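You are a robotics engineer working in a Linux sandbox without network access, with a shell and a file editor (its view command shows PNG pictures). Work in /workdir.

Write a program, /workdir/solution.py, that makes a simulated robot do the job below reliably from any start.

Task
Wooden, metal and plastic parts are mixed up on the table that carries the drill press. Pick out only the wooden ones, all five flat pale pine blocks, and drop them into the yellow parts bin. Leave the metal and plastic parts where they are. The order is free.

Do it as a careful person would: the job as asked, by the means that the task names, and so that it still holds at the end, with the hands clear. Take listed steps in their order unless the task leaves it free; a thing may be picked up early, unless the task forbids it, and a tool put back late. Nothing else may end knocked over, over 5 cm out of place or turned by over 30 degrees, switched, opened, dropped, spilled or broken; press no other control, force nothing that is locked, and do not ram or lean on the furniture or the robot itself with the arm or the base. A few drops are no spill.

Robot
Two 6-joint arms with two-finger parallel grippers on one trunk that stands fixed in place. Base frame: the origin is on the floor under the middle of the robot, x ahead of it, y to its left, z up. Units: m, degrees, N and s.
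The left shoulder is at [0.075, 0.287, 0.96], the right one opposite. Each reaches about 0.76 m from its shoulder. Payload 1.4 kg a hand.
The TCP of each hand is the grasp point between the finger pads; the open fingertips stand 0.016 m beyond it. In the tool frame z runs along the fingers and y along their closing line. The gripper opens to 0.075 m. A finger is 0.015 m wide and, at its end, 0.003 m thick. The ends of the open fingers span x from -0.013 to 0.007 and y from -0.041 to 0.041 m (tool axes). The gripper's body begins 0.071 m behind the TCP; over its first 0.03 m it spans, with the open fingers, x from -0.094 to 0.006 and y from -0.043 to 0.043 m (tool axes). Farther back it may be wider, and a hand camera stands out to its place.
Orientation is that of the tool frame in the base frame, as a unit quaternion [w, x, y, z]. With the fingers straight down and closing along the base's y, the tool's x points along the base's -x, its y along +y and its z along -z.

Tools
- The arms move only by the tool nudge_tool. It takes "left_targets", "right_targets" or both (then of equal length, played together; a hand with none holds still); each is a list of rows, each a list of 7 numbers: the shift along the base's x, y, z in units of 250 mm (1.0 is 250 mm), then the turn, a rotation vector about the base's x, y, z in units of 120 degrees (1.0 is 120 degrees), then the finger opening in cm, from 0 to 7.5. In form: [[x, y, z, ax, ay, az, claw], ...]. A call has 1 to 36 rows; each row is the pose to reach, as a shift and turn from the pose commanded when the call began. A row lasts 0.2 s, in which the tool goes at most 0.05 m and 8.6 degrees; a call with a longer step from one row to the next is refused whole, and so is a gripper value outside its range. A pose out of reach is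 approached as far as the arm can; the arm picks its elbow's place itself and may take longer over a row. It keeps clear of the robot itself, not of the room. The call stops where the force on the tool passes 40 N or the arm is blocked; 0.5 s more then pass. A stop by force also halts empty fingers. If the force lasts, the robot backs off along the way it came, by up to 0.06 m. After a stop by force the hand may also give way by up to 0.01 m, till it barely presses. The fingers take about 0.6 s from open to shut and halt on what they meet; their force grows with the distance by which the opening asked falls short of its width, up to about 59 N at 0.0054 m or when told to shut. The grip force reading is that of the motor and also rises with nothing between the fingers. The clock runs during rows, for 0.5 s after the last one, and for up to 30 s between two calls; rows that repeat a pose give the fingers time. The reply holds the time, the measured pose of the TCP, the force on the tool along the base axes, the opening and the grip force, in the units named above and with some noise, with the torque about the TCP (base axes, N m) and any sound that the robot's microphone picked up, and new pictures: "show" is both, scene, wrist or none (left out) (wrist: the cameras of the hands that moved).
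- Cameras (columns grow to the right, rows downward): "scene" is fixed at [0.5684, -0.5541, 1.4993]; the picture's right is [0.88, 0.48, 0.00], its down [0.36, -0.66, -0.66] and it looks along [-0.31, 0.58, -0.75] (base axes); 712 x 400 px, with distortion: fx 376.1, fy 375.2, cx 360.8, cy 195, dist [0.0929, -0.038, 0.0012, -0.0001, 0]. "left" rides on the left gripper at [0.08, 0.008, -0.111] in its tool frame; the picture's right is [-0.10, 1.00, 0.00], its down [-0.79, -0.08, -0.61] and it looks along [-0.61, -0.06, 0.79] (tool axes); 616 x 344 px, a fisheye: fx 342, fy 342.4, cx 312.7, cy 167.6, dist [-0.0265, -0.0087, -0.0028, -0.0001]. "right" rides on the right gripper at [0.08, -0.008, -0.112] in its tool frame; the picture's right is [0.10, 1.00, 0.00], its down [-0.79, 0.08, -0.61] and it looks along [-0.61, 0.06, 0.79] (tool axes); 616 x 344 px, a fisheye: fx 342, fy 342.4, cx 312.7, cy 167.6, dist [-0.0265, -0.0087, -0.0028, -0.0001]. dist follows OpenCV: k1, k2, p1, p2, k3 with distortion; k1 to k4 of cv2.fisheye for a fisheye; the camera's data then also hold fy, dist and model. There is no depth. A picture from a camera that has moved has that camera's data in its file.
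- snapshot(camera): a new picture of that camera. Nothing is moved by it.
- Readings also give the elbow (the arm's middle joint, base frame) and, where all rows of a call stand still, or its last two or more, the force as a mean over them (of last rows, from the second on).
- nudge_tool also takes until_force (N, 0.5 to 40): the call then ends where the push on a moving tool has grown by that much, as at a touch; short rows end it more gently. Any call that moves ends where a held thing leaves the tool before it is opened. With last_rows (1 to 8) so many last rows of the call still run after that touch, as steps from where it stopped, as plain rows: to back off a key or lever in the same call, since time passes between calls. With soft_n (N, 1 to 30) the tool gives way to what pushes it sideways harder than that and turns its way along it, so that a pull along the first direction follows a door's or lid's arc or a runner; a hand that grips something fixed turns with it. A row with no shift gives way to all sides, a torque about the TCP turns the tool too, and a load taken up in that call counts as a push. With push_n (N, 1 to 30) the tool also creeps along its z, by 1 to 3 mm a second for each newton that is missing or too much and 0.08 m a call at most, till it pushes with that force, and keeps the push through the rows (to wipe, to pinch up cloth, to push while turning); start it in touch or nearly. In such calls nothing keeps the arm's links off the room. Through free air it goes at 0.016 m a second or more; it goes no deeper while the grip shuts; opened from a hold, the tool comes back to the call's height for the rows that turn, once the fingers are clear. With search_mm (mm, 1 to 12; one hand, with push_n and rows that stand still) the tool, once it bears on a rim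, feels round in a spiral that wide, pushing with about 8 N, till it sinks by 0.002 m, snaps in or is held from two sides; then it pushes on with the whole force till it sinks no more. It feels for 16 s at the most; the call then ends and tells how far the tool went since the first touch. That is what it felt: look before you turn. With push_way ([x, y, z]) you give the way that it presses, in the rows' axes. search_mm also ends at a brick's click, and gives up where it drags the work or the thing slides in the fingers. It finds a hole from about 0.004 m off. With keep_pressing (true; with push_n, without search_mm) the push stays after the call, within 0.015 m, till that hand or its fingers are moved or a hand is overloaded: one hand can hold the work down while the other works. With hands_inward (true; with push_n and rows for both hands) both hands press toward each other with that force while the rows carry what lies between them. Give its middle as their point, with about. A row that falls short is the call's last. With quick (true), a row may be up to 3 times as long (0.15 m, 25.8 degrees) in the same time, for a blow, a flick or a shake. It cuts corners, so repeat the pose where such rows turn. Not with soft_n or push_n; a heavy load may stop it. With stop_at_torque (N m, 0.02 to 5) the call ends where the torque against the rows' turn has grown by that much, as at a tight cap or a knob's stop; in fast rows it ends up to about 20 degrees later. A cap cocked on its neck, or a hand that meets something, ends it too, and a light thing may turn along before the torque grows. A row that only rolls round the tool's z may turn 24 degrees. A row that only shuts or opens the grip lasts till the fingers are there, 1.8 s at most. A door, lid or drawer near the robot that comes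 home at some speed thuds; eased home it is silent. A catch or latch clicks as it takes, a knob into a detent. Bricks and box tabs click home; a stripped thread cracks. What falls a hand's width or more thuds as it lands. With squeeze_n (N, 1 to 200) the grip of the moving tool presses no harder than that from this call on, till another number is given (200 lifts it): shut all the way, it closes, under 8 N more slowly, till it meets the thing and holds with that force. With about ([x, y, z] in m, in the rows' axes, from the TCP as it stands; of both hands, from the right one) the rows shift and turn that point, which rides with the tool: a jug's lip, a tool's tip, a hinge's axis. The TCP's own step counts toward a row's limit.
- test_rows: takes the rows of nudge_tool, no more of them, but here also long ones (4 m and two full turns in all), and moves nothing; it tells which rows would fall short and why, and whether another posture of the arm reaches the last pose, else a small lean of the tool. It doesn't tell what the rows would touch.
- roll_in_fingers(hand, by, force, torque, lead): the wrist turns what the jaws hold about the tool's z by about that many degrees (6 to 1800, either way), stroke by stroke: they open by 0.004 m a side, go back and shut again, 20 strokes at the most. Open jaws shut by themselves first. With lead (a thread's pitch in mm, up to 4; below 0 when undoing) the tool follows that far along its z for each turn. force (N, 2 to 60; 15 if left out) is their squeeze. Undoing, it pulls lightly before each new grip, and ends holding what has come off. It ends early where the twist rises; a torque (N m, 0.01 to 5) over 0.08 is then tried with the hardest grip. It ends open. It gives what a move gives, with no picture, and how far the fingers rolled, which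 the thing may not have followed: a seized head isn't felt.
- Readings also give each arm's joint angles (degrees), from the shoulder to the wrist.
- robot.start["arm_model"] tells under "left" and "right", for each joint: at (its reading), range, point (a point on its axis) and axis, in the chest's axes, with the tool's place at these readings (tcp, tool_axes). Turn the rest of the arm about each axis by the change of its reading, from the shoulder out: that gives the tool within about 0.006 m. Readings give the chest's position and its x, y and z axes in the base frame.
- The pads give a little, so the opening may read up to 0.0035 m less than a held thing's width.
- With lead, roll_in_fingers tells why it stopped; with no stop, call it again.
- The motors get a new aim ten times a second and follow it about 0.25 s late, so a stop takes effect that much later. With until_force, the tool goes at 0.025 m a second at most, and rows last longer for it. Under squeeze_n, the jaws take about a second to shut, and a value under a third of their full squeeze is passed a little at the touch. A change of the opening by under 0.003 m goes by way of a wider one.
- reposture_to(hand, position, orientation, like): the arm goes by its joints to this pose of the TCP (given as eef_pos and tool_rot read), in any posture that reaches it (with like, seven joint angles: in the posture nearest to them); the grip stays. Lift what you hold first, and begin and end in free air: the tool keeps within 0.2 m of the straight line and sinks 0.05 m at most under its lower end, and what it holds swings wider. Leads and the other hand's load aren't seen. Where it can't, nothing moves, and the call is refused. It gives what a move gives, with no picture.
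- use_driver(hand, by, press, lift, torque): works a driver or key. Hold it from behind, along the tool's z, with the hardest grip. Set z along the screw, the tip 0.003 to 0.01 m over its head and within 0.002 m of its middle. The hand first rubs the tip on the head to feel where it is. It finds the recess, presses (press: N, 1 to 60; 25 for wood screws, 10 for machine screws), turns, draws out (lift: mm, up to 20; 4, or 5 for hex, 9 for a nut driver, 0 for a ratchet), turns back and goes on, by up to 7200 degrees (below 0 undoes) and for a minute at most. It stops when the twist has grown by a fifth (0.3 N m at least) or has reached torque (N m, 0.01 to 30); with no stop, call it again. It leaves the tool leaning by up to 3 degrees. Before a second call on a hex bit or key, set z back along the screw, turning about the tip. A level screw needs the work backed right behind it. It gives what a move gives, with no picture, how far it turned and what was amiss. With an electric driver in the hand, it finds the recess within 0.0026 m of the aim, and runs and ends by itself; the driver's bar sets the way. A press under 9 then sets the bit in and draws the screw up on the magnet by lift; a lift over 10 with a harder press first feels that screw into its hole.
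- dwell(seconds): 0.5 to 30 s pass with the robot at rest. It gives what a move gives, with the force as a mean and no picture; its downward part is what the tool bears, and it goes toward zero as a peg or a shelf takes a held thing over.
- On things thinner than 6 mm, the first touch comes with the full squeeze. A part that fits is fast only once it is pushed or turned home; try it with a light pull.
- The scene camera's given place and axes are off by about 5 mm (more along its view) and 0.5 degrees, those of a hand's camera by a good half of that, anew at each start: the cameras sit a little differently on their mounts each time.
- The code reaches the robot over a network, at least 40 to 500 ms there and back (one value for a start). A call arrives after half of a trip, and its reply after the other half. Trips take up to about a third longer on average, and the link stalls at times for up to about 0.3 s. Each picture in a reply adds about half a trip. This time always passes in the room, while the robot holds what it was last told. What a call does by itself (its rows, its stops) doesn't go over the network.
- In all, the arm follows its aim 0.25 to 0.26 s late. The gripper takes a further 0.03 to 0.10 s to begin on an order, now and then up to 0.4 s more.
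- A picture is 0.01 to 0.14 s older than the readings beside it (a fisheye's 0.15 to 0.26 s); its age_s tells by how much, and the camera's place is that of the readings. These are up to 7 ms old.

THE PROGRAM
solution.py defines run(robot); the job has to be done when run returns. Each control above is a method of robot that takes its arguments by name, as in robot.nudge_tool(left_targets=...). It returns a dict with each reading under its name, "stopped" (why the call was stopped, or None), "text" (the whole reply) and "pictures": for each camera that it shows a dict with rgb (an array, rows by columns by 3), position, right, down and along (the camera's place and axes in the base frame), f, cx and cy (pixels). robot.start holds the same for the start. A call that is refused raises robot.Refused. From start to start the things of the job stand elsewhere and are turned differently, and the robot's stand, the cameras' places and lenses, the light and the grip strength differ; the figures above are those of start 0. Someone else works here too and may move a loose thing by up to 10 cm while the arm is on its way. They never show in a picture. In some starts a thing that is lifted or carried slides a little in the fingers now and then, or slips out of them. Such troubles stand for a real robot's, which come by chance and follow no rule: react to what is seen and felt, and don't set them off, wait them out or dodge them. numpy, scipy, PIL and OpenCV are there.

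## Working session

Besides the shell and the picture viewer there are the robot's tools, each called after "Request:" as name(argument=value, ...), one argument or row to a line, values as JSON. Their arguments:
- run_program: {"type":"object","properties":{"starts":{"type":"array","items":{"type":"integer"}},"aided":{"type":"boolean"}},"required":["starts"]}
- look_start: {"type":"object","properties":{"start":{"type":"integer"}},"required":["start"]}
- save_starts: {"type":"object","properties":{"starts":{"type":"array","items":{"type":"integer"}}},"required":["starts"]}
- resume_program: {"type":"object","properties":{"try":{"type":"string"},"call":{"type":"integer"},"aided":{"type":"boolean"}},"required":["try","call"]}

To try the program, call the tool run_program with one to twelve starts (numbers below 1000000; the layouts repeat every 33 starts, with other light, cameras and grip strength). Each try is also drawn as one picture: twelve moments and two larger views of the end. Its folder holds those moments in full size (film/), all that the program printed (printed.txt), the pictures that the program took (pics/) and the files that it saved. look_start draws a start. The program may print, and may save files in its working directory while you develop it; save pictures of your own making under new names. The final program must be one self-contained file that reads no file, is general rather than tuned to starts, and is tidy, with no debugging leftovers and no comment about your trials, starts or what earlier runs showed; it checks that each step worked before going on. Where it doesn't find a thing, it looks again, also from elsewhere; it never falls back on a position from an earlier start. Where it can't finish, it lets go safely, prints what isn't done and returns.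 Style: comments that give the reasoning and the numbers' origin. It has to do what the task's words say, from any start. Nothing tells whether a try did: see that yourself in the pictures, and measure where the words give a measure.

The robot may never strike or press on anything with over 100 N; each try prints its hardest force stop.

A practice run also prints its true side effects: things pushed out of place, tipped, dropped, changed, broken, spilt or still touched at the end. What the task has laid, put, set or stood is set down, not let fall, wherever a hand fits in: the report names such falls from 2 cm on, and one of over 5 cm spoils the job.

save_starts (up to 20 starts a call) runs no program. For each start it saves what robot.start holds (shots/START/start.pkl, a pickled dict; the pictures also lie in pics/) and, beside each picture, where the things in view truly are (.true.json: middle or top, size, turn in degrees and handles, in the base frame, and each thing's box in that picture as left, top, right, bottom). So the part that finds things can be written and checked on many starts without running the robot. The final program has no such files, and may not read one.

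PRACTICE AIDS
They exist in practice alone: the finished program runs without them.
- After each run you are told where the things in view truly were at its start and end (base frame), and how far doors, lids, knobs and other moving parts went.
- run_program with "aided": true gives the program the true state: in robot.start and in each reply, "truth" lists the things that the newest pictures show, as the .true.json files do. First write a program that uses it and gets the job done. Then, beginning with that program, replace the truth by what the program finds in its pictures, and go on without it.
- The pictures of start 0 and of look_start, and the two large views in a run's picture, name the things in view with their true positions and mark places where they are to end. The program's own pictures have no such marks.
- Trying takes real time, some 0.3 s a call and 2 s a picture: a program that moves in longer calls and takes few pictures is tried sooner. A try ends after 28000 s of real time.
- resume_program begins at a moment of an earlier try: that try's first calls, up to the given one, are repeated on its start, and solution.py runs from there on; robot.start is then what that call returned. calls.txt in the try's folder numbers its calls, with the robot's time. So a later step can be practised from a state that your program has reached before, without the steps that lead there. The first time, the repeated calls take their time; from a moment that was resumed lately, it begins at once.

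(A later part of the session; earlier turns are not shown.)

```bash
cd /workdir && cat src/f_job.py
```

```text
# -------------------------------------------------------------------- the job

MOST_STEPS = 70  # a block takes two to five steps; the rest is for setbacks


class Job:
    """Takes one step after another, each chosen from what has been seen last."""

    def __init__(self, robot):
        self.robot, self.place = robot, Workplace()
        self.arms = left, right = Arm(robot, "left"), Arm(robot, "right")
        self.plan = {left: Planner(left, right, self.place),
                     right: Planner(right, left, self.place)}
        self.scene = camera_pose(robot.start["pictures"]["scene"])
        self.scene_tint = table_tint(robot.start["pictures"]["scene"]["rgb"])
        self.filler = None       # the arm nearer the bin
        self.in_bin = 0          # how many blocks are in the bin
        self.heights = [0, 0]    # how high they lie at its two places
        self.attempt = None      # the arm, tool pose and block of the step under way
        self.doubt = None        # an arm, and the place where it has lost track of a block
        self.disturbed = False   # whether a block may have come to rest other than flat
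        self.surveyed = False    # whether the table was searched since a block was last handled

    @property
    def unaccounted(self):
        in_hand = sum(arm.held is not None for arm in self.arms)
        return BLOCK_COUNT - self.in_bin - in_hand - len(self.place.blocks)

    # Getting about

    def travel(self, arm, goal):
        """Go to the goal, with the other arm out of the way."""
        self.rest(self.plan[arm].other_arm)
        arm.move(*self.plan[arm].path(goal))

    def rest(self, arm):
        goal = station(arm, REST, self.place.table)
        if not near(goal, arm.pose, 0.04, 20):
            arm.move(*self.plan[arm].path(goal))

    def back_off(self, arm):
        """Bring a hand that a setback has left among things up into free air."""
        if arm.held is None and arm.opening == 0:
            arm.set_fingers(arm.width + LET_GO)
        if self.place.bin.depth(arm.pose[:3, 3] - [0, 0, FINGERTIP]) > 0:
            arm.move(self.plan[arm].over_rim(arm.pose))
        elif lowest_point(arm.pose, arm.hand) < self.place.table + 0.025:
            arm.move(raised(arm.pose, HOVER))
        if arm.held is None and arm.opening < FULL_OPENING:
            arm.set_fingers(FULL_OPENING)

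    # Looking

    def get_bearings(self):
        """Find the table and the bin with all three cameras, from other places too if need be."""
        place, pictures = self.place, self.robot.start["pictures"]
        level = min(arm.pose[2, 3] for arm in self.arms)
        for numbers in None, LOOKOUTS[0], LOOKOUTS[-1], REST:
            if numbers is not None:
                for arm in self.arms:
                    arm.move(station(arm, numbers, level - numbers[2]))
                pictures = self.robot.snapshot(camera="scene")["pictures"]
            views = [arm.view(pictures.get(arm.side)) for arm in self.arms]
            views.append(View(pictures["scene"], self.scene_tint, self.scene, SCENE_CAMERA))
            place.find_table(views)
            if place.bin is not None:
                place.update(views)
                place.bin_is_sure, self.scene = True, views[-1].pose
                for arm, view in zip(self.arms, views):
                    arm.learn(view, place.things)
                distances = [length(place.bin.local(arm.linkage.root)) for arm in self.arms]
                self.filler = self.arms[np.argmin(distances)]
                return

    def look(self, arm):
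        """Bring the workplace up to date with the arm's camera. Gives the view.

        A hand takes its bearings from the bin but seldom sees all of it, so the
        scene camera first makes sure of that.
        """
        picture = self.robot.snapshot(camera="scene")["pictures"]["scene"]
        view = arm.view(cover=self.place.bin)
        self.place.watch_bin(View(picture, self.scene_tint, self.scene, spreads()))
        searching = self.unaccounted > 0 or not self.place.blocks
        self.place.update([view], tumbled=self.disturbed and searching)
        arm.learn(view, self.place.things)
        return view

    def look_at(self, arm, block):
        """The block as the arm's camera shows it now."""
        self.look(arm)
        if not self.place.bin_is_sure:
            raise Setback("the bin is no longer where it was")
        for seen in self.place.seen:
            if length(block.local(seen.pose[:3, 3])) < BLOCK_SIZE[1] / 2:
                return seen
        raise Setback("a block is no longer where it was")

    def survey(self):
        """Look from one place after another till all is accounted for and there is a way to go on.

        When the table seems cleared, the first four looks, which cover it, are
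        taken anyway, and after any setback all of them.
        """
        self.surveyed = True
        for done, (numbers, arm) in enumerate(itertools.product(LOOKOUTS, self.arms[::-1]), 1):
            self.travel(arm, station(arm, numbers, self.place.table))
            self.look(arm)
            if self.place.press is None or self.unaccounted > 0:
                continue
            if self.place.blocks:
                if self.best_handling()[0] < np.inf:
                    return
            elif done >= 4 and not self.disturbed:
                return

    def find_bin(self, arm):
        """Look for the bin from one place after another."""
        for numbers in [None] + LOOKOUTS:
            if numbers is not None:
                self.travel(arm, station(arm, numbers, self.place.table))
            self.look(arm)
            if self.place.bin_is_sure:
                break
        return self.place.bin_is_sure

    def find_again(self):
        """Look for a block where it was last known to be, then in the bin, then all over."""
        (arm, pose), self.doubt = self.doubt, None
        self.travel(arm, self.plan[arm].overlook(pose))
        self.look(arm)
        if self.unaccounted > 0:
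            self.travel(self.filler, self.plan[self.filler].overlook(self.place.bin.pose))
            view = self.look(self.filler)
            if self.unaccounted > 0 and self.place.has_fallen_into_bin(view, pose):
                self.in_bin += 1
                stack = int(self.place.binned[-1][0, 3] > 0)
                self.heights[stack] += 1.5 * BLOCK_SIZE[2]  # it may lie askew
        if self.unaccounted > 0:
            self.survey()

    # Handling

    def pick(self, arm, block):
        """Look at the block from afar and from right above, grip it and lift it."""
        plan = self.plan[arm]
        grip = plan.grip(block.pose, block)[1]
        self.attempt = arm, grip, block
        self.travel(arm, plan.lookout(grip))
        for _ in range(5):
            before, block = block.pose, self.look_at(arm, block)
            grip = block.pose @ np.linalg.inv(before) @ grip
            # The grip follows the block, and is chosen anew only if it no longer suits.
            margin = min(arm.room_left(grip, self.place.boxes(block), arm.hand),
                         arm.reach_left(over(grip)))
            if margin < 0.001 or not near(before, block.pose, 0.008, 4):
                cost, grip = plan.grip(block.pose, block)
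                if cost == np.inf:
                    raise Setback("there is no room to grip a block")
            if near(over(grip), arm.pose, 0.008, 4):
                break
            self.travel(arm, over(grip))
            arm.settle(over(grip))
        else:
            raise Setback("the hand does not come to rest over a block")
        self.attempt = arm, grip, block
        arm.lower(over(grip, 0.02), 0.01)
        if arm.lower(grip, 0.008) > 0.007:  # the pads would cover under half of its side
            raise Setback("a finger stands on something")
        arm.set_fingers(0)
        if not arm.holds_block():
            raise Setback("the fingers have missed a block")
        self.place.blocks.remove(block)
        arm.held, self.attempt = squared_up(np.linalg.inv(grip) @ block.pose), None
        arm.move(over(grip), step=0.015)
        self.look(arm)

    def slide(self, arm, block):
        """Set the shut fingertips on the block and draw it to where it can be gripped."""
        plan = self.plan[arm]
        pose = plan.slide(block, self.grip_cost)[1]
        self.attempt = arm, pose, block
        self.travel(arm, plan.lookout(pose))
        block = self.look_at(arm, block)
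        cost, pose, way = plan.slide(block, self.grip_cost)
        if cost == np.inf:
            raise Setback("there is no room to slide a block")
        self.attempt = arm, pose, block
        arm.set_fingers(0)
        self.travel(arm, raised(pose, 0.025))
        arm.settle(raised(pose, 0.025))
        arm.lower(raised(pose, 0.004), 0.01)
        arm.press(pose)
        arm.drag(way + SLIDE_LOSS * unit(way))
        arm.move(raised(arm.pose, HOVER))
        before, block.pose = block.pose, shift(*way) @ block.pose
        self.travel(arm, plan.lookout(shift(*way) @ pose))
        arm.set_fingers(FULL_OPENING)
        # It may have turned or toppled, so it is found afresh.
        self.place.blocks.remove(block)
        self.disturbed |= not self.place.lies_flat(before)
        if apart(self.look_at(arm, block).pose, before) < length(way) / 3:
            raise Setback("a block has not followed the fingers")

    def hand_over(self, arm):
        """Lay the held block down within the other arm's reach."""
        cost, pose = self.plan[arm].hand_over(self.plan[self.filler])
        if cost == np.inf:
            raise Setback("there is no free place on the table")
        self.attempt = arm, pose, None
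        self.travel(arm, over(pose))
        arm.settle(over(pose))
        if arm.lower(pose, 0.01) > 0.01:
            raise Setback("something lies where a block was to go")
        block = self.place.laid_flat(pose @ arm.held)
        arm.let_go(over(pose))
        self.place.blocks.append(block)
        self.attempt = arm, pose, block
        self.look_at(arm, block)

    def store(self, arm):
        """Look at the bin from right above, lower the held block into it and let go."""
        plan = self.plan[arm]
        for looks in range(5):
            cost, release, stack = plan.release(self.heights)
            if cost == np.inf:
                raise Setback("there is no way into the bin")
            self.attempt, above = (arm, release, None), plan.over_rim(release)
            if looks and near(above, arm.pose, 0.025, 15):
                break
            self.travel(arm, above)
            view = self.look(arm)
            self.place.bin_is_sure = bin_overlap([view], self.place.bin.pose) > BIN_MATCH
            if not self.place.bin_is_sure:
                raise Setback("the bin is not seen under the hand")
        else:
            raise Setback("the hand does not come to rest over the bin")
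        arm.settle(above)
        stopped_short = arm.lower(release, 0.015) > 0.008
        bottom = lowest_point(arm.pose, arm.hand) - self.place.table
        if stopped_short:
            self.heights[stack] = bottom - BIN_FLOOR
        if bottom > BIN_SIZE[2] - 0.005:
            raise Setback("a block does not go into the bin")
        # One that is held across its thickness stays standing on its edge.
        pose, height = arm.pose @ arm.held, BLOCK_SIZE[1] + BLOCK_SIZE[2] - arm.width
        self.doubt = arm, pose
        arm.let_go(above)
        if not self.place.lies_in_bin(self.look(arm), pose):
            # The camera of a hand that leans far looks past what is right under it.
            self.travel(arm, plan.overlook(pose))
            if not self.place.lies_in_bin(self.look(arm), pose):
                raise Setback("a block is not seen where it was let go")
        self.in_bin += 1
        self.heights[stack] += height
        self.doubt = None

    # Choosing

    def grip_cost(self, pose, block, arms=None):
        """What it costs to grip a block at this pose; 1 more if it has to be handed over."""
        return min(self.plan[arm].grip(pose, block)[0] + (arm is not self.filler)
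                   for arm in arms or self.arms)

    def best_handling(self):
        """Cost, step, arm and block. Those near the bin go first, which makes room for the rest."""
        best = np.inf, None, None, None
        blocks = self.place.free_blocks()
        for step, block, arm in itertools.product((self.pick, self.slide), blocks, self.arms):
            cost = 8 * apart(block.pose, self.place.bin.pose)
            if step == self.pick:
                cost += self.grip_cost(block.pose, block, [arm])
            elif cost + 1 < best[0]:
                cost += 1 + self.plan[arm].slide(block, self.grip_cost)[0]
            else:
                continue
            best = min(best, (cost, step, arm, block), key=first)
        return best

    def take_step(self):
        """Do what is due next. Gives False when nothing is left that can be done."""
        self.attempt = None
        for arm in self.arms:
            self.back_off(arm)
        holder = next((arm for arm in self.arms if arm.held is not None), None)
        if not self.place.bin_is_sure:
            return self.find_bin(holder or self.filler)
        if holder is self.filler:
            self.store(holder)
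        elif holder is not None:
            self.hand_over(holder)
        elif self.doubt is not None:
            self.find_again()
        elif self.place.press is not None and (best := self.best_handling())[0] < np.inf:
            _, step, arm, block = best
            self.surveyed = False
            step(arm, block)
        elif not self.surveyed:
            self.survey()
        else:
            return False
        return True

    def take_stock(self):
        """After a setback: note what has failed, and forget what is no longer sure."""
        self.disturbed = True
        for arm in self.arms:
            if arm.held is not None and not arm.holds_block():
                self.doubt, self.attempt, arm.held = (arm, arm.pose @ arm.held), None, None
        if self.attempt is not None:
            arm, pose, block = self.attempt
            self.plan[arm].failures.append(pose)
            if block is not None:
                self.place.blocks = [other for other in self.place.blocks
                                     if not collides(other.pose, [block])]
                self.doubt = (arm, block.pose) if self.unaccounted > 0 else None

    def withdraw(self):
        """Lay down what is still held and take the hands away."""
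        self.attempt = None
        for arm in sorted(self.arms, key=lambda arm: arm.pose[2, 3]):
            self.back_off(arm)
            if arm.held is not None:
                self.hand_over(arm)
            self.rest(arm)

    def persist(self, step, most):
        """Take a step, and again after a setback or where it tells that there is more to do."""
        for _ in range(most):
            try:
                if not step():
                    return
            except Setback as reason:
                print(f"Setback: {reason}.")
                self.take_stock()

    def report(self):
        if self.filler is None:
            return "Not done: the bin was not found, so no block was moved."
        if self.place.press is None:
            return "Not done: the drill press was not found, so it was not safe to reach out."
        if self.in_bin >= BLOCK_COUNT and not self.place.blocks:
            return "Done: all five blocks are in the bin."
        return (f"Not done: {self.in_bin} of the blocks are in the bin, {len(self.place.blocks)} "
                f"still on the table, and {max(0, self.unaccounted)} could not be found.")


def run(robot):
    job = Job(robot)
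    job.persist(job.get_bearings, 2)
    if job.filler is not None:
        job.persist(job.take_step, MOST_STEPS)
        job.persist(job.withdraw, 5)
    print(job.report())
```

```bash
cd /workdir && cat src/e_plan.py; cat dev/t_h3.py
```

```text
# ------------------------------------------------------------------- planning

TIP_CLEARANCE = 0.002  # over the table, in a grip
HOVER = 0.036          # over a grip: the fingertips then clear the block by 19 mm
SLIDE_LOSS = 0.014     # how much less a slid block moves than the yielding arm reads
STACK_PLACES = (-0.053, 0.046)  # along the bin, from its middle: two blocks end to end
DECK = box_between(np.eye(4), (-0.2, -0.45, 0), (0.19, 0.45, 0.87))  # the robot's own
BARRED = 1000          # the least cost of a path that cannot be taken
# For the left hand, mirrored for the right: x, y, height over the table, yaw and pitch.
# None reaches farther out than the hands do at the start, so they are safe before the press
# is seen, and all leave each joint 14 degrees or more for its offset.
REST = (0.27, 0.41, 0.28, 0, -12)
LOOKOUTS = [(0.33, 0.20, 0.28, -25, -28), (0.26, 0.12, 0.26, 0, 0), (0.28, 0.30, 0.27, -50, -5),
            (0.26, 0.00, 0.27, -20, -10), (0.27, 0.27, 0.26, 0, 0)]


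def station(arm, numbers, table):
    x, y, height, yaw, pitch = numbers
    side = np.sign(arm.linkage.root[1])
    return tool_poses([x, side * y, table + height, side * yaw, 0, pitch])


def over(poses, by=HOVER):
    """The tool poses drawn up in the fingers' own plane, so they pass what is between them."""
    closing, poses = poses[..., :3, 1], poses.copy()
    poses[..., :3, 3] += by * unit([0, 0, 1] - closing[..., 2:] * closing)
    return poses


def clear_of(height, poses, hand):
    """The tool poses lifted, where need be, till nothing of the hand is under this height."""
    return raised(poses, np.maximum(0, height - lowest_point(poses, hand)))


def combinations(*values):
    """One array for each argument; together they hold every combination of the values."""
    return np.array(list(itertools.product(*values))).T


def poses_with(point, places, yaw, roll, pitch):
    """Tool poses at these angles that bring a point of the tool frame to the places."""
    poses = tool_poses(np.column_stack(np.broadcast_arrays(0, 0, 0, yaw, roll, pitch)))
    poses[:, :3, 3] = places - poses[:, :3, :3] @ point
    return poses


def cheapest(options, costs):
    """The least cost and its option. The cost is infinite if none will do."""
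    if len(costs) == 0:
        return np.inf, None
    return np.min(costs), options[np.argmin(costs)]


class Planner:
    """Chooses poses and paths for one arm by trying many against the workplace.

    A pose that costs under 1 is an easy one; from 2 on it is tight.
    """

    def __init__(self, arm, other_arm, place):
        self.arm, self.other_arm, self.place = arm, other_arm, place
        self.failures = []  # tool poses at which a step has failed

    def costs(self, stages, hand, without=None):
        """For each option, what its tightest stage lacks in reach and room.

        Poses are kept 20 mm clear of things and 40 mm inside the arm's reach if that
        can be had. With under 3 and 8 mm, about the arm's error, they are ruled out.
        A first stage like one that has failed costs more, so another way is tried.
        """
        stages = np.array(stages)
        reach = self.arm.reach_left(stages).min(axis=0)
        resting_arm = self.other_arm.box(station(self.other_arm, REST, self.place.table))
        boxes = self.place.boxes(without) + [DECK, resting_arm]
        room = np.zeros(len(reach))
        room[reach > 0.008] = self.arm.room_left(stages[:, reach > 0.008], boxes, hand).min(axis=0)
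        costs = 2 * shortfall(reach, 0.04) + 2 * shortfall(room, 0.02)
        for failed in self.failures:
            same_way = stages[0, :, :3, 0] @ failed[:3, 0] > np.cos(np.radians(14))
            costs += same_way & (apart(stages[0], failed) < 0.03)
        return np.where(room > 0.003, costs, np.inf)

    def grip(self, pose, without, thorough=True):
        """Cost and pose of the best grip across the width or thickness of a block at pose.

        The hand may lean sideways by 7 degrees to get away from something; the
        higher fingertip then still covers 9 mm of a flat block's side. Best is a
        level grip at the middle, with the 12 degrees of pitch that suit the bin.
        """
        hand = hand_spheres(FULL_OPENING)
        choices = ((24, 12, 0, -12, -24, -36), (-0.022, 0, 0.022), (-7, 0, 7)) if thorough else (
            (0, -12, -24, -36), (0,), (0,))
        side, pitch, offset, lean = combinations((-1, 1), *choices)
        x, y, z = np.outer(min(pose[:3, 1], pose[:3, 2], key=lambda axis: abs(axis[2])), side)
        poses = poses_with(PAD, pose[:3, 3] + np.outer(offset, pose[:3, 0]),
                           np.degrees(np.arctan2(-x, y)), np.degrees(np.arcsin(z)) + lean, pitch)
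        poses = clear_of(self.place.table + TIP_CLEARANCE, poses, hand)
        costs = self.costs([poses, over(poses)], hand, without)
        costs[Thing(BLOCK, pose, None).depth(apply(poses, PAD[None])[:, 0]) < 0.002] = np.inf
        costs += ((pitch + 12) / 45) ** 2 + (offset / 0.03) ** 2 + abs(lean) / 20
        return cheapest(poses, costs)

    def lookout(self, pose):
        """A pose over and behind this one, from where the camera sees its surroundings."""
        up, back, inward = combinations((0.10, 0.075, 0.05), (0.02, 0), (0, 0.03, 0.06, 0.09))
        poses = pose @ [shift(x, 0, -z) for x, z in zip(back, up)]
        poses[:, 2, 3] = pose[2, 3] + up
        poses[:, :2, 3] += np.outer(inward, unit(self.arm.linkage.root[:2] - pose[:2, 3]))
        costs = self.costs(np.linspace(poses, over(pose), 4, endpoint=False), self.arm.hand)
        cost, best = cheapest(poses, costs + 5 * (inward - up - back))
        return best if cost < np.inf else over(pose)

    def overlook(self, pose):
        """A pose from where the camera looks steeply down on the table at and around this place."""
        spot = np.r_[pose[:2, 3], self.place.table]
        x, y, z, yaw, pitch = combinations(np.linspace(-0.18, 0.06, 7), np.linspace(-0.08, 0.08, 5),
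                                           (0.14, 0.18), (-40, 0, 40), (-10, 5, 20))
        poses = poses_with(np.zeros(3), spot + np.c_[x, y, z], yaw, 0, pitch)
        cameras = poses @ self.arm.mount
        sight = unit(spot - cameras[:, :3, 3])
        # The fingers hide the picture's lower half, so the spot belongs 10 degrees over its middle.
        aim = cameras[:, :3, :3] @ turn(x=10)[:3, 2]
        costs = 30 * length(sight - aim) ** 2 + 4 * length(sight[:, :2]) ** 2 + (yaw / 100) ** 2
        cost, best = cheapest(poses, costs + self.costs([poses], self.arm.hand))
        return best if cost < np.inf else self.arm.pose

    def swung_down(self, poses):
        """Points 15 mm over where the end of a block that is held off its middle may swing to.

        Kept the usual 25 mm over the rim, they leave a block that hangs down 10 mm.
        """
        held = self.arm.held
        off = 0 if held is None else abs((PAD - held[:3, 3]) @ held[:3, 0])
        hang = off + BLOCK_SIZE[0] / 2 - 0.015 if off > 0.012 else 0
        return apply(raised(poses, -hang), PAD + np.outer((-0.5, 0.5), [0, self.arm.width, 0]))

    def over_rim(self, poses):
        """The poses lifted till hand and block clear the rim by 25 mm, and drawn off the walls."""
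        clear = self.place.table + BIN_SIZE[2] + 0.025
        poses = clear_of(clear, poses, self.arm.hand)
        poses = raised(poses, np.maximum(0, clear - self.swung_down(poses)[..., 2].min(axis=-1)))
        poses[..., :2, 3] += 0.3 * (self.place.bin.pose[:2, 3] - poses[..., :2, 3])
        return poses

    def release(self, heights):
        """Cost, pose and stack for letting the held block go in the bin.

        The block is let go under the rim and as low as the hand fits in. The lower
        stack is preferred, and else the one away from the low lip.
        """
        held, bin_pose = self.arm.held, self.place.bin.pose
        stack, inward, yaw, pitch, gap = combinations(
            (0, 1), (0, 0.008, 0.02, 0.035), (-12, 0, 12, 168, 180, 192),
            np.arange(-42, 26, 6), (0.005, 0.014, 0.026, 0.04))
        stack = stack.astype(int)
        along, height = np.take(STACK_PLACES, stack), np.take(heights, stack)
        places = bin_pose[:3, 3] + np.outer(along - np.sign(along) * inward, bin_pose[:3, 0])
        poses = poses_with(held[:3, 3], places, heading(bin_pose) + yaw, 0, pitch)
        hand = hand_spheres(self.arm.width + LET_GO, held)
        floor = self.place.table + BIN_FLOOR
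        poses = raised(poses, floor + np.minimum(height + gap, 0.07) - lowest_point(poses, hand))
        fall = (poses @ held)[:, 2, 3] - floor - height - BLOCK_SIZE[2] / 2
        costs = self.costs(np.linspace(poses, self.over_rim(poses), 3), hand, self.place.bin)
        costs += (fall / 0.04) ** 2 + inward / 0.008 + 3 * height / BLOCK_SIZE[2] + 1.5 * stack
        return *cheapest(poses, costs), stack[np.argmin(costs)]

    def hand_over(self, taker):
        """Cost and pose for laying the held block where the taker's arm can grip it best."""
        place, start = self.place, self.arm.pose @ self.arm.held
        spots = np.array([shift(x, y, place.table + BLOCK_SIZE[2] / 2 + 0.001)
                          for x, y in table_grid(0.02).reshape(-1, 2)])
        spots = spots[place.inside_table(spots) > 0.035]  # over half a block's width
        spots = (spots[:, None] @ [turn(z=yaw) for yaw in range(0, 360, 20)]).reshape(-1, 4, 4)
        gaps = distance_to_boxes(apply(spots, BLOCK_CORE), place.boxes()).min(axis=1)
        spots = spots[gaps > 0.012]
        poses = spots @ np.linalg.inv(self.arm.held)
        costs = self.costs([poses, over(poses)], hand_spheres(FULL_OPENING, self.arm.held))
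        costs += length(spots[:, :2, 0] - start[:2, 0]) ** 2 / 6
        costs += 2 * apart(spots, start) + shortfall(place.inside_table(spots), 0.07)
        best = np.inf, None
        for i in np.argsort(costs):
            if costs[i] < best[0]:
                cost = costs[i] + 2 * min(3, taker.grip(spots[i], None, thorough=False)[0])
                best = min(best, (cost, poses[i]), key=first)
        return best

    def touches(self, block):
        """The 40 best poses with the shut fingertips on the block's top, and their costs.

        Only the pads at the very fingertips hold the wood better than the table
        does, so the hand leans by 15 degrees at most, either way.
        """
        # Spots on the face that is uppermost, at least 17 mm from its edges or else midway.
        spans = [{-half, 0, half} for half in np.maximum(0, BLOCK_SIZE / 2 - 0.017)]
        up = np.abs(block.pose[2, :3]).argmax()
        spans[up] = [np.sign(block.pose[2, up]) * BLOCK_SIZE[up] / 2]
        *spots, yaw, lean, pitch = combinations(*spans, range(-160, 161, 20), *[(-15, 0, 15)] * 2)
        places = apply(block.pose, np.transpose(spots))
        poses = poses_with([0, 0, FINGERTIP], places, yaw, lean, pitch)
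        costs = self.costs([poses, over(poses)], hand_spheres(0), block)
        costs += (pitch / 40) ** 2 + (lean / 30) ** 2 + (yaw / 300) ** 2
        costs += 7 * np.abs(np.delete(spots, up, 0)).sum(0)  # drawn off its middle, it turns
        best = np.argsort(costs)[:40]
        return poses[best], costs[best]

    def slide(self, block, grip_cost):
        """Cost, pose on the block's top and way for sliding it to where it can be gripped.

        On its way it must pass other things by 2 mm, or at least get no nearer to them.
        """
        place, hand = self.place, hand_spheres(0)
        poses, costs = self.touches(block)
        best = np.inf, None, None
        for distance, angle in itertools.product((0.02, 0.035, 0.05, 0.07), range(0, 360, 30)):
            way = distance * turn(z=heading(block.pose) + angle)[:2, 0]
            farthest = shift(*way + SLIDE_LOSS / 2 * unit(way)) @ block.pose
            track = apply(np.linspace(block.pose, farthest, 6), BLOCK_CORE)
            gaps = distance_to_boxes(track, place.boxes(block)).min(axis=1)
            if gaps.min() > min(gaps[0] - 0.001, 0.007) and place.inside_table(farthest) > 0.025:
                cost, pose = cheapest(poses, costs + self.costs([shift(*way) @ poses], hand, block))
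                cost += 10 * distance + shortfall(gaps[-1], 0.02)
                if cost < best[0]:
                    cost += grip_cost(shift(*way) @ block.pose, block)
                    best = min(best, (cost, pose, way), key=first)
        return best

    def fall_risk(self, poses):
        """How much harm it would do if the held block slipped out at these tool poses.

        It is safest low over the bare table, away from things and from the table's edge.
        """
        blocks, place = poses @ self.arm.held, self.place
        height, to_edge = blocks[..., 2, 3] - place.table, place.inside_table(blocks)
        gap = distance_to_boxes(raised(blocks, -height)[..., :3, 3], place.boxes(place.bin))
        return 30 * height * (1 + 2 * shortfall(gap, 0.05) + 4 * shortfall(to_edge, 0.04))

    def route_costs(self, routes):
        """The cost of each route, a list of tool numbers: its length, more so where it is tight."""
        arm = self.arm
        poses = tool_poses(np.linspace(routes[:, :-1], routes[:, 1:], 12, axis=2))
        boxes = self.place.boxes() + [DECK, self.other_arm.box(self.other_arm.pose),
                                      box_between(np.eye(4), (0, -1, 0), (1, 1, self.place.table))]
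        to_bin = distance_to_boxes(self.swung_down(poses), [(self.place.bin.pose, BIN_SIZE)])
        room = np.minimum(arm.room_left(poses, boxes, arm.hand), to_bin.min(axis=-1))
        rate, costs = 1 if arm.held is None else 1 + self.fall_risk(poses), 0
        # To fall a little short of a pose does no harm; to touch something does.
        for margin, bound in (room, 0), (arm.reach_left(poses), -0.01):
            rate = rate + 30 * shortfall(margin, 0.025)
            # A hand that stands in a tight spot must be allowed to leave it.
            least, needed = margin.min(axis=(1, 2)), min(margin[0, 0, 0] - 0.002, bound)
            costs += shortfall(least, 0.02) + (least < needed) * BARRED * (1 + needed - least)
        legs = length(np.diff(routes, axis=1) * np.repeat([1, 0.002], 3))  # a degree counts 2 mm
        return costs + np.sum(legs * rate.mean(axis=2), axis=1)

    def path(self, goal):
        """Poses that lead to the goal.

        The best of the plain routes (up and in toward the robot, across, down)
        is bettered by ever smaller random changes to its three corners.
        """
        height, lean, *inward = combinations(self.place.table + np.array([0, 0.08, 0.13, 0.18]),
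                                             (0, -20), (0, 0.04, 0.1), (0, 0.04, 0.1))
        ends = [tool_numbers(self.arm.pose), tool_numbers(goal)]
        routes = np.tile(np.repeat(ends, (3, 2), axis=0), (len(height), 1, 1))
        bends = routes[:, 1::2]
        bends[..., 2] = np.maximum(bends[..., 2], height[:, None])
        bends[..., 5] += lean[:, None]
        homeward = unit(self.arm.linkage.root[:2] - bends[..., :2])
        bends[..., :2] += np.transpose(inward)[..., None] * homeward
        routes[:, 2] = bends.mean(axis=1)
        cost, route = cheapest(routes, self.route_costs(routes))
        chance = np.random.default_rng(0)
        for scale in np.geomspace(1, 0.3, 10 if cost > 1 else 0):
            changes = chance.normal(size=(40, 3, 6)) * (chance.random((40, 3, 6)) < 0.25)
            changes *= [0.03, 0.03, 0.03, 30, 0, 15]
            routes = route + scale * np.pad(changes, [(1, 0), (1, 1), (0, 0)])
            cost, route = cheapest(routes, self.route_costs(routes))
        if cost > BARRED:
            raise Setback("there is no free path")
        return tool_poses(route[1:][np.r_[length(np.diff(route, axis=0))[:3] > 1e-6, True]])
import pickle,glob,sys
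from sol import *
import held as hd
from rep import world,log
np.set_printoptions(precision=0,suppress=True,linewidth=200)
H=pickle.load(open('held.pkl','rb'));ims=[];last=None
for run,k,v,prev in H:
    if run[:3]<'012': continue
    V=View({**v['lens'],'rgb':cv2.imdecode(v['lens']['rgb'],1)},v['tint'],v['prior'],v['spread'],v['mount'],v['opening'])
    w=world(log(run)[k]['state'])
    a=Arm.__new__(Arm);a.held=h0=v['held'] if prev is None else last
    s=wood_share([V],V.pose@a.held,w.bin)
    a.follow_held(V,w.bin);last=a.held
    d=difference(a.held,h0)*[1e3,1e3,1e3,1,1,1]
    if abs(d[4])>14:
        print(run,k,f'{s:.2f}',d[[0,2,4]],a.held[[0,2],3]*1e3,round(np.degrees(np.arctan(a.held[2,0]/a.held[0,0]))))
        if not s>.75 or '140' in run and k in(6,9):
            o=hd.draw({**v,'held':h0},a.held);cv2.putText(o,f'{run}:{k}',(5,20),0,.7,(0,0,255),2);ims.append(o)
hd.sheet(ims[-9:])
```

```bash
cd /workdir/dev && export OPENBLAS_NUM_THREADS=1 && time python t_h3.py; cat held.py | head -60; cat ed.py
```

```text
018_start140 5 0.09 [34. 36. 63.] [ 0. 43.] -65
018_start140 17 1.00 [16.  0. 19.] [11. 48.] -85
018_start143 15 0.62 [  27.    4. -100.] [21.  7.] -88
import sys,glob,pickle
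from sol import *
def get(run,k):
    d=sorted(glob.glob(f'../runs/*start{run}'))[-1] if '_' not in str(run) else '../runs/'+run
    L=pickle.load(open(d+'/log.pkl','rb'));return L[k]['views'][0]
def draw(v,held=None):
    img=cv2.imdecode(v['lens']['rgb'],1);pic={**v['lens'],'rgb':img}
    V=View(pic,v['tint'],np.eye(4),v['spread'],v['mount'],v['opening']);out=img[...,::-1].copy()
    for h,c in ((v['held'],(0,0,255)),(held,(0,255,0))):
        if h is not None:
            for p in V.project(apply(h,BLOCK.points)): cv2.circle(out,tuple(p.round().astype(int).tolist()),1,c,-1)
    return out
def sheet(ims,n=3):
    ims+= [ims[0]*0]*(-len(ims)%n)
    cv2.imwrite('../pics/z.png',np.vstack([np.hstack(ims[i:i+n]) for i in range(0,len(ims),n)]))
if __name__=='__main__':
    ims=[]
    for a in sys.argv[1:]:
        r,ks=a.split(':')
        for k in ks.split(','):
            o=draw(get(r,int(k)));cv2.putText(o,f'{r}:{k}',(5,20),0,.7,(0,0,255),2);ims.append(o)
    sheet(ims)
def edit(p,*pairs):
    p='/workdir/'+p; s=open(p).read()
    for a,b in zip(pairs[::2],pairs[1::2]):
        if isinstance(a,tuple):
            i=s.index(a[0]); j=len(s) if a[1] is None else s.index(a[1],i); s=s[:i]+b+s[j:]
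        else:
            assert s.count(a)==1,(s.count(a),a); s=s.replace(a,b)
    open(p,'w').write(s)
real	0m11.887s
user	0m11.157s
sys	0m0.607s
```

```bash
cd /workdir && cat src/a_base.py src/b_view.py
```

```text
"""Put the five pine blocks on the drill press's table into the yellow parts bin.

Seeing: blocks, bin and press base are solids of known size. Each is first
found as a rectangle in a view from above, and then its outline is fitted to
the edges in the pictures. The same fit corrects the pose of the hand that took
the picture, which the motors' readings give only to some degrees. Only what has
both the colour of pine and the size of a block is ever picked up.

Moving: every pose and path is checked with a model of the whole hand and wrist
against what has been seen, above all the press's overhanging table.

The job: the arm nearer the bin fills it. A block beyond that arm's reach is
first brought closer by the other arm, and one that leaves no room for the open
fingers is first slid clear. The last look before a grip or a release is taken
from right above the place, so things may move in the meantime. A step that is
seen or felt to fail raises Setback, and the job goes on from a fresh look.

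Units are metres, degrees and newtons; a pose is a 4 x 4 matrix.
"""
import itertools

import cv2
import numpy as np
from scipy.ndimage import map_coordinates, maximum_filter
from scipy.spatial import ConvexHull
from scipy.spatial.transform import Rotation

BLOCK_COUNT = 5
FULL_OPENING = 0.075
# Length, width and height, as measured on the things.
BLOCK_SIZE = np.array([0.090, 0.060, 0.019])
BIN_SIZE = np.array([0.220, 0.140, 0.090])
PRESS_BASE_SIZE = np.array([0.420, 0.228, 0.030])


# ------------------------------------------------------------------- geometry

def shift(x=0.0, y=0.0, z=0.0):
    pose = np.eye(4)
    pose[:3, 3] = x, y, z
    return pose


def turn(x=0.0, y=0.0, z=0.0):
    """The pose that turns by this rotation vector."""
    pose = np.eye(4)
    pose[:3, :3] = cv2.Rodrigues(np.radians([x, y, z], dtype=float))[0]
    return pose


def apply(pose, points):
    """Points of a pose's own frame in the outer frame; takes stacks of poses too."""
    return points @ np.swapaxes(pose[..., :3, :3], -1, -2) + pose[..., None, :3, 3]


def difference(pose, other):
    """Shift and rotation vector, in base axes, that lead from other to pose."""
    rotation = Rotation.from_matrix(pose[:3, :3] @ other[:3, :3].T)
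    return np.r_[pose[:3, 3] - other[:3, 3], rotation.as_rotvec(degrees=True)]


def moved(pose, step):
    """The pose after such a shift and turn about its own origin."""
    result = turn(*step[3:]) @ pose
    result[:3, 3] = pose[:3, 3] + step[:3]
    return result


def raised(poses, by):
    poses = poses.copy()
    poses[..., 2, 3] += by
    return poses


def length(vectors):
    return np.linalg.norm(vectors, axis=-1)


def unit(vectors):
    return vectors / (length(vectors)[..., None] + 1e-12)


def apart(pose, other):
    """Level distance of two poses."""
    return length(pose[..., :2, 3] - other[..., :2, 3])


def near(pose, other, distance, angle):
    change = difference(pose, other)
    return length(change[:3]) < distance and length(change[3:]) < angle


def heading(pose):
    return np.degrees(np.arctan2(pose[1, 0], pose[0, 0]))


def box_corners(size):
    return np.array(list(itertools.product((-0.5, 0.5), repeat=3))) * size


def prism(profile, *sides):
    """Corners of a solid that has this profile in x and z between two values of y."""
    return np.array([[x, y, z] for x, z in profile for y in sides])


class Shape:
    """A convex solid about its middle, with sample points along its edges.

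    cue names the image in which the solid stands out from its background, and
    contrast is the least step in that image that counts as its edge.
    """

    def __init__(self, corners, spacing, cue, contrast):
        self.corners, self.cue, self.contrast = corners, cue, contrast
        self.size = np.ptp(corners, axis=0)
        hull = ConvexHull(corners)
        self.faces = np.unique(hull.equations.round(6), axis=0)
        samples = []
        for i, neighbours in enumerate(hull.neighbors):
            for j in neighbours[neighbours > i]:
                normals = hull.equations[[i, j], :3]
                if normals[0] @ normals[1] < 0.999:
                    a, b = corners[np.intersect1d(hull.simplices[i], hull.simplices[j])]
                    count = max(1, int(length(b - a) / spacing) - 1)
                    samples += [(point, unit(b - a), normals)
                                for point in np.linspace(a, b, count + 2)[1:-1]]
        self.points, self.tangents, self.normals = map(np.array, zip(*samples))

    def outline(self, eye):
        """Points of the silhouette seen from eye, their edges' directions and ways out."""
        facing = np.einsum("nkj,nj->nk", self.normals, eye - self.points) > 0
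        rim = facing[:, 0] != facing[:, 1]
        return self.points[rim], self.tangents[rim], self.normals[rim].sum(axis=1)

    def crossed(self, eye, points):
        """Whether the lines from eye to the points pass through the solid."""
        start = self.faces[:, :3] @ eye + self.faces[:, 3]
        rate = (points - eye) @ self.faces[:, :3].T + 1e-12
        enter = np.where(rate < 0, -start / rate, 0).max(axis=1)
        leave = np.where(rate > 0, -start / rate, 1).min(axis=1)
        return enter < np.minimum(leave, 1)


class Hollow(Shape):
    """A shape built of convex pieces. Only its silhouette differs from that of their hull."""

    def __init__(self, pieces, *details):
        super().__init__(np.vstack(pieces), *details)
        self.pieces = [Shape(corners, *details) for corners in pieces]

    def outline(self, eye):
        points, tangents, ways_out = map(np.vstack, zip(*(p.outline(eye) for p in self.pieces)))
        background = eye + 9 * (points + 0.001 * ways_out - eye)
        rim = ~np.any([piece.crossed(eye, background) for piece in self.pieces], axis=0)
        return points[rim], tangents[rim], ways_out[rim]


class FingerOutline:
    """The edges of the wide open fingers that their own camera sees (tool frame)."""
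    cue, contrast = "dark", 0.15
    # Measured on the gripper; y counts from the pad's face.
    EDGES = ([[0.007, 0.0026, 0.012], [0.007, 0.0062, -0.008]],
             [[0.007, 0.0080, -0.015], [0.007, 0.0201, -0.044]],
             [[-0.006, 0.0004, 0.015], [-0.018, 0.0010, 0.005]],
             [[-0.021, 0.0011, 0.002], [-0.046, 0.0030, -0.025]])

    def outline(self, _eye):
        samples = []
        for side, (a, b) in itertools.product((-1, 1), np.array(self.EDGES)):
            way_out = np.array([0, side * np.sign(a[0]), 0])
            a, b = (np.array([a, b]) + [0, FULL_OPENING / 2, 0]) * [1, side, 1]
            samples += [(point, unit(b - a), way_out) for point in np.linspace(a, b, 10)]
        return map(np.array, zip(*samples))


BLOCK = Shape(box_corners(BLOCK_SIZE), 0.005, "wood", 0.07)
# The bin: two sides, the closed end, and a tray that ends in the low slanted lip at +x.
BIN_TRAY = [(-0.11, 0.004), (-0.11, -0.045), (0.088, -0.045), (0.111, 0.004)]
BIN_SIDE = BIN_TRAY[1:] + [(0.068, 0.044), (-0.11, 0.044)]
BIN_END = [(-0.11, -0.045), (-0.107, -0.045), (-0.107, 0.044), (-0.11, 0.044)]
BIN = Hollow([prism(BIN_SIDE, -0.07, -0.067), prism(BIN_SIDE, 0.067, 0.07),
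              prism(BIN_END, -0.067, 0.067), prism(BIN_TRAY, -0.067, 0.067)], 0.010, "yellow", 0.25)
PRESS_BASE = Shape(box_corners(PRESS_BASE_SIZE), 0.025, "dark", 0.25)


class Thing:
    """A shape at a pose. A fit holds it near its prior pose by the six spreads."""

    def __init__(self, shape, pose, spread, prior=None):
        self.shape, self.pose, self.spread = shape, pose, spread
        self.prior = pose if prior is None else prior

    def local(self, points):
        return (points - self.pose[:3, 3]) @ self.pose[:3, :3]

    def crossed(self, eye, points):
        return self.shape.crossed(self.local(eye), self.local(points))

    def corners(self):
        return apply(self.pose, self.shape.corners)

    def depth(self, points):
        """How far inside the thing the points lie; below zero, outside."""
        faces = self.shape.faces
        return -(self.local(points) @ faces[:, :3].T + faces[:, 3]).max(axis=-1)


def spreads(level=1e-5, height=1e-5, tilt=1e-3, yaw=1e-3):
    """Standard deviations of a pose, in the order of difference(); fixed by default."""
    return np.array([level, level, height, tilt, tilt, yaw])


ON_TABLE = spreads(level=0.05, yaw=30)
TUMBLED = spreads(0.02, 0.005, 15, 15)
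LEANING = spreads(0.02, 0.001, 15, 15)
SCENE_CAMERA = spreads(0.008, 0.012, 0.5, 0.5)  # the play of its mount


# ------------------------------------------------------------------- pictures

# Hull of one finger (tool frame, y from the pad's face), to mask it in pictures.
FINGER_HULL = np.array([
    [0.007, 0, 0.016], [0.007, 0.003, 0.016], [-0.005, 0, 0.016], [-0.019, 0, 0.005],
    [-0.070, 0.002, -0.045], [-0.070, 0.022, -0.050], [0.007, 0.0235, -0.053],
    [0.007, 0.0235, -0.068], [0.007, 0, -0.062]])
WORK_AREA = ((0.15, 0.86), (-0.5, 0.5))  # x and y; holds all that the arms can reach


def colour_ratios(rgb):
    """Logarithms of yellow to blue, red to green, and brightness.

    Shade hardly changes the two ratios. The offset calms them in dark pixels, and
    the gain undoes the cameras' fading of colours that come close to white.
    """
    offset = 6
    red, green, blue = cv2.split(cv2.GaussianBlur(rgb.astype(np.float32), (0, 0), 0.8) + offset)
    gain = np.interp(green - offset, [200, 240, 252, 255], [1, 1.25, 1.6, 2]).astype(np.float32)
    return (gain * np.log((red + green) / (2 * blue)), np.log(red / green),
            np.log((red + green + blue) / 3))


def table_tint(rgb):
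    """The table's two colour ratios in this camera: it is the palest large surface."""
    yellow, red, light = colour_ratios(rgb)
    usable = rgb.max(axis=2) < 252
    pale = usable & (light > np.percentile(light[usable], 80))
    return np.percentile(yellow[pale], 30), np.percentile(red[pale], 30)


class View:
    """One picture. Its camera sits at pose @ mount; pose is the hand's, if it has one."""

    def __init__(self, picture, tint, pose, spread, mount=np.eye(4), opening=None):
        self.lens, self.on_hand = picture, opening is not None
        self.pose, self.prior, self.spread, self.mount = pose, pose, spread, mount
        yellow, red, light = colour_ratios(picture["rgb"])
        yellow, red = yellow - tint[0], red - tint[1]
        # Over the table's, pine's yellow ratio is 0.2 to 0.4 and the bin's over 0.8;
        # the red ratio of either is under 0.3, and of the red parts over 0.7.
        self.is_red = red > 0.45
        self.is_yellow = (yellow > 0.7) & ~self.is_red
        painted = grown(self.is_red | (yellow > 0.85), 1)
        # In deep shade the table takes on the colour of what is near, so dark counts less.
        self.paleness = np.exp(np.minimum(light - np.percentile(light, 90), 0))
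        wood = np.clip(yellow * self.paleness ** 0.6, -0.05, 0.45)
        self.cues = {"wood": np.where(painted, 0, wood),
                     "yellow": np.where(self.is_red, 0.45, np.clip(yellow, 0.45, 1.1)),
                     "dark": -light}
        self.hidden = np.zeros(light.shape, bool) if opening is None else self.hand_mask(opening)

    @property
    def eye(self):
        return (self.pose @ self.mount)[:3, 3]

    def project(self, points):
        """Pixels of base-frame points, by OpenCV's two lens models."""
        camera, lens, k = self.pose @ self.mount, self.lens, self.lens["dist"]
        x, y, z = np.moveaxis((points - camera[:3, 3]) @ camera[:3, :3], -1, 0)
        if lens["model"] == "fisheye":
            radius = np.hypot(x, y) + 1e-9
            angle = np.minimum(np.arctan2(radius, z), 1.45)  # beyond, the series folds back
            scale = angle * np.polyval([k[3], k[2], k[1], k[0], 1], angle ** 2) / radius
            u, v = x * scale, y * scale
        else:
            x, y = x / np.maximum(z, 0.01), y / np.maximum(z, 0.01)
            r2 = np.minimum(x * x + y * y, 1.6)  # likewise
            scale = np.polyval([k[4], k[1], k[0], 1], r2)
            u = x * scale + 2 * k[2] * x * y + k[3] * (r2 + 2 * x * x)
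            v = y * scale + 2 * k[3] * x * y + k[2] * (r2 + 2 * y * y)
        return np.stack([lens["f"] * u + lens["cx"], lens["fy"] * v + lens["cy"]], axis=-1)

    def pixels_per_metre(self, point):
        return self.lens["f"] / length(point - self.eye)

    def silhouette(self, corners):
        """Mask of a convex solid. The lens bends its edges, so they are drawn in pieces."""
        mask = np.zeros(self.is_red.shape, np.uint8)
        triangles = corners[ConvexHull(corners).simplices]
        borders = np.linspace(triangles, np.roll(triangles, -1, axis=1), 6, axis=2)
        for border in self.project(borders.reshape(len(triangles), -1, 3)):
            cv2.fillPoly(mask, [border.round().astype(np.int32)], 1)
        return mask > 0

    def silhouettes(self, solids):
        return np.any([self.silhouette(corners) for corners in solids], axis=0)

    def hand_mask(self, opening):
        """The pixels that the camera's own fingers and their slides cover."""
        parts = [(FINGER_HULL + [0, opening / 2, 0]) * [1, side, 1] for side in (-1, 1)]
        parts.append(box_corners([0.1, 0.122, 0.022]) + [-0.043, 0, -0.072])
        return grown(self.silhouettes(apply(self.pose, part) for part in parts), 5)

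    def sample(self, image, pixels):
        """Values of an image at the pixels; NaN outside it or behind the hand."""
        image = np.where(self.hidden, np.nan, image)
        return map_coordinates(image, [pixels[..., 1], pixels[..., 0]], order=1, cval=np.nan)

    def from_above(self, image, grid, height, cover=None):
        """The image laid on a level plane; NaN also where the covering thing hides it."""
        points = np.concatenate([grid, np.full(grid.shape[:2] + (1,), height)], axis=2)
        values = self.sample(image, self.project(points)).astype(np.float32)
        if cover is not None:
            values[cover.crossed(self.eye, points.reshape(-1, 3)).reshape(values.shape)] = np.nan
        return values

    def find_edges(self, thing, others, reach):
        """Search across the thing's outline, by reach to each side, for its edge.

        Gives the outline points in sight, the pixel normals there, the pixels of
        the edge (NaN where there is none) and the share of the outline in sight.
        """
        points, tangents, ways_out = thing.shape.outline(thing.local(self.eye))
        along, outside, points = (apply(thing.pose, points + 0.001 * way)
                                  for way in (tangents, ways_out, 0))
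        pixels = self.project(points)
        normals = unit(self.project(along) - pixels)[:, ::-1] * [1, -1]
        normals *= np.sign(np.sum((self.project(outside) - pixels) * normals, axis=1))[:, None]

        span = int(max(3, reach * self.pixels_per_metre(points.mean(axis=0))))
        width = max(3, span // 5)
        offsets = np.arange(-span - width, span + width + 1)
        profiles = self.sample(self.cues[thing.shape.cue],
                               pixels[:, None] + offsets[:, None] * normals[:, None])
        kernel = -np.sign(np.arange(-width, width + 1)) / width
        steps = np.lib.stride_tricks.sliding_window_view(profiles, len(kernel), axis=1) @ kernel
        in_sight = np.isfinite(steps[:, span - 1:span + 2]).all(axis=1)
        for other in others:
            if other is not thing:
                # In front of its own kind, a thing shows no edge either.
                beyond = 1.5 if other.shape is thing.shape else 1.0
                past = points + 3 * (outside - points)
                in_sight &= ~other.crossed(self.eye, self.eye + beyond * (past - self.eye))

        # The strongest step wins, the nearer of two equal ones; a parabola finds its very peak.
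        nearness = 1 - 0.4 * np.linspace(-1, 1, 2 * span + 1) ** 2
        best = np.clip(np.argmax(np.nan_to_num(steps) * nearness, axis=1), 1, 2 * span - 1)
        before, peak, after = (steps[np.arange(len(best)), best + i] for i in (-1, 0, 1))
        between = (after - before) / np.maximum(4 * peak - 2 * before - 2 * after, 1e-6)
        is_edge = (peak > thing.shape.contrast) & (np.abs(between) < 1.5)
        edges = pixels + np.where(is_edge, best - span + between, np.nan)[:, None] * normals
        return points[in_sight], normals[in_sight], edges[in_sight], in_sight.mean()

    def misses(self, points, normals, edges):
        """By how many pixels the points lie outside the edges found for them."""
        return np.sum((self.project(points) - edges) * normals, axis=-1)


def grown(mask, pixels):
    disc = cv2.getStructuringElement(cv2.MORPH_ELLIPSE, (2 * pixels + 1,) * 2)
    return cv2.dilate(mask.astype(np.uint8), disc) > 0


def shrunk(mask, pixels):
    return ~grown(~mask, pixels)


def camera_pose(picture):
    pose = shift(*picture["position"])
    axes = np.column_stack([picture["right"], picture["down"], picture["along"]])
    pose[:3, :3] = Rotation.from_matrix(axes).as_matrix()
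    return pose


def table_grid(cell, area=WORK_AREA):
    return np.stack(np.meshgrid(*(np.arange(*ends, cell) for ends in area), indexing="ij"), axis=2)


def find_rectangles(views, shape, table, cell, cover=None, yaws=np.arange(0, 180, 7.5)):
    """Likely poses of a shape that stands on the table, with scores up to 1, best first.

    A place is inside its footprint only if the picture shows the shape's colour
    both at the table's height and at the top's, which takes out the side faces.
    The score counts the steps in colour along the footprint's border.
    """
    grid = table_grid(cell)
    half = shape.size[:2] / 2
    border = [(np.roll([side * half[axis], t * half[1 - axis]], axis), np.roll([side, 0], axis))
              for axis in (0, 1) for side in (-1, 1)
              for t in np.linspace(-0.75, 0.75, 4 + 2 * axis)]
    pairs = np.array([[point - 2 * cell * out, point + 2 * cell * out] for point, out in border])
    pad = int(length(half) / cell) + 4
    rows, columns = grid.shape[:2]
    scores = np.zeros((len(yaws), rows, columns), np.float32)
    for view in views:
        foot, top = (view.from_above(view.cues[shape.cue], grid, height, cover)
                     for height in (table, table + shape.size[2]))
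        footprint = np.pad(np.fmin(foot, top) / (2 * shape.contrast), pad, constant_values=np.nan)
        for score, yaw in zip(scores, yaws):
            cells = (pairs @ turn(z=yaw)[:2, :2].T / cell).round().astype(int) + pad
            for pair in cells:
                inner, outer = (footprint[i:i + rows, j:j + columns] for i, j in pair)
                score += np.clip(cv2.patchNaNs(inner - outer, 0), -0.3, 1)
    best = cv2.GaussianBlur(scores.max(axis=0), (0, 0), 0.7) / (len(pairs) * len(views))
    peaks = np.argwhere((best == maximum_filter(best, 7)) & (best > 0.15))
    found = [(best[i, j], shift(*grid[i, j], table + shape.size[2] / 2)
              @ turn(z=yaws[scores[:, i, j].argmax()])) for i, j in peaks]
    return sorted(found, key=lambda item: -item[0])


def fit(views, things, reach, move_views=False, others=()):
    """Move the things, and the cameras if asked, till the outlines lie on the edges.

    Gauss-Newton steps, while the search narrows from reach to 2 mm. Edges far
    off count little. The others stay put and only hide what is behind them.
    """
    bodies = list(things) + (list(views) if move_views else [])
    slots = {body: slice(6 * i, 6 * i + 6) for i, body in enumerate(bodies)}
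    firmness = np.concatenate([body.spread for body in bodies]) ** -2.0
    for narrowed in np.geomspace(reach, 0.002, 6):
        found = []
        for view, thing in itertools.product(views, things):
            *measured, _ = view.find_edges(thing, [*things, *others], narrowed)
            points, normals, edges = (a[np.isfinite(measured[2][:, 0])] for a in measured)
            found.append((view, thing, points, normals, edges))
        local = [thing.local(points) for _, thing, points, _, _ in found]
        for _ in range(3):
            hessian = np.diag(firmness)
            slope = firmness * np.concatenate([difference(b.pose, b.prior) for b in bodies])
            for (view, thing, _, normals, edges), points in zip(found, local):
                points = apply(thing.pose, points)
                miss = view.misses(points, normals, edges)
                nudged = view.misses(points + 1e-5 * np.eye(3)[:, None], normals, edges)
                rate = (nudged - miss).T / 1e-5
                jacobian = np.zeros((len(points), len(slope)))
                for body, sign in ((thing, 1), (view, -1)):
                    if body in slots:
                        lever = np.radians(np.cross(points - body.pose[:3, 3], rate))
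                        jacobian[:, slots[body]] = sign * np.c_[rate, lever]
                # Neighbouring points err alike, so each is trusted to a few pixels only.
                noise = np.maximum(1.5, 0.4 * narrowed * view.pixels_per_metre(points))
                weight = 0.5 / (noise ** 2 + miss ** 2)
                hessian += jacobian.T @ (weight[:, None] * jacobian)
                slope += jacobian.T @ (weight * miss)
            step = -np.linalg.solve(hessian, slope)
            for body in bodies:
                body.pose = moved(body.pose, step[slots[body]])


def support(views, thing, others=(), strict=True):
    """The share of the thing's outline that the views bear out.

    If strict, the share that they deny is taken off. Deep shade denies nothing.
    """
    total = 0.0
    for view in views:
        points, normals, edges, in_sight = view.find_edges(thing, others, 0.004)
        if len(points):
            slack = np.maximum(1.5, 0.0025 * view.pixels_per_metre(points))
            borne_out = np.abs(view.misses(points, normals, edges)) < slack
            denied = ~borne_out & (view.sample(view.paleness, view.project(points)) > 0.4)
            total += in_sight * max(0, borne_out.mean() - strict * denied.mean())
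    return total
```

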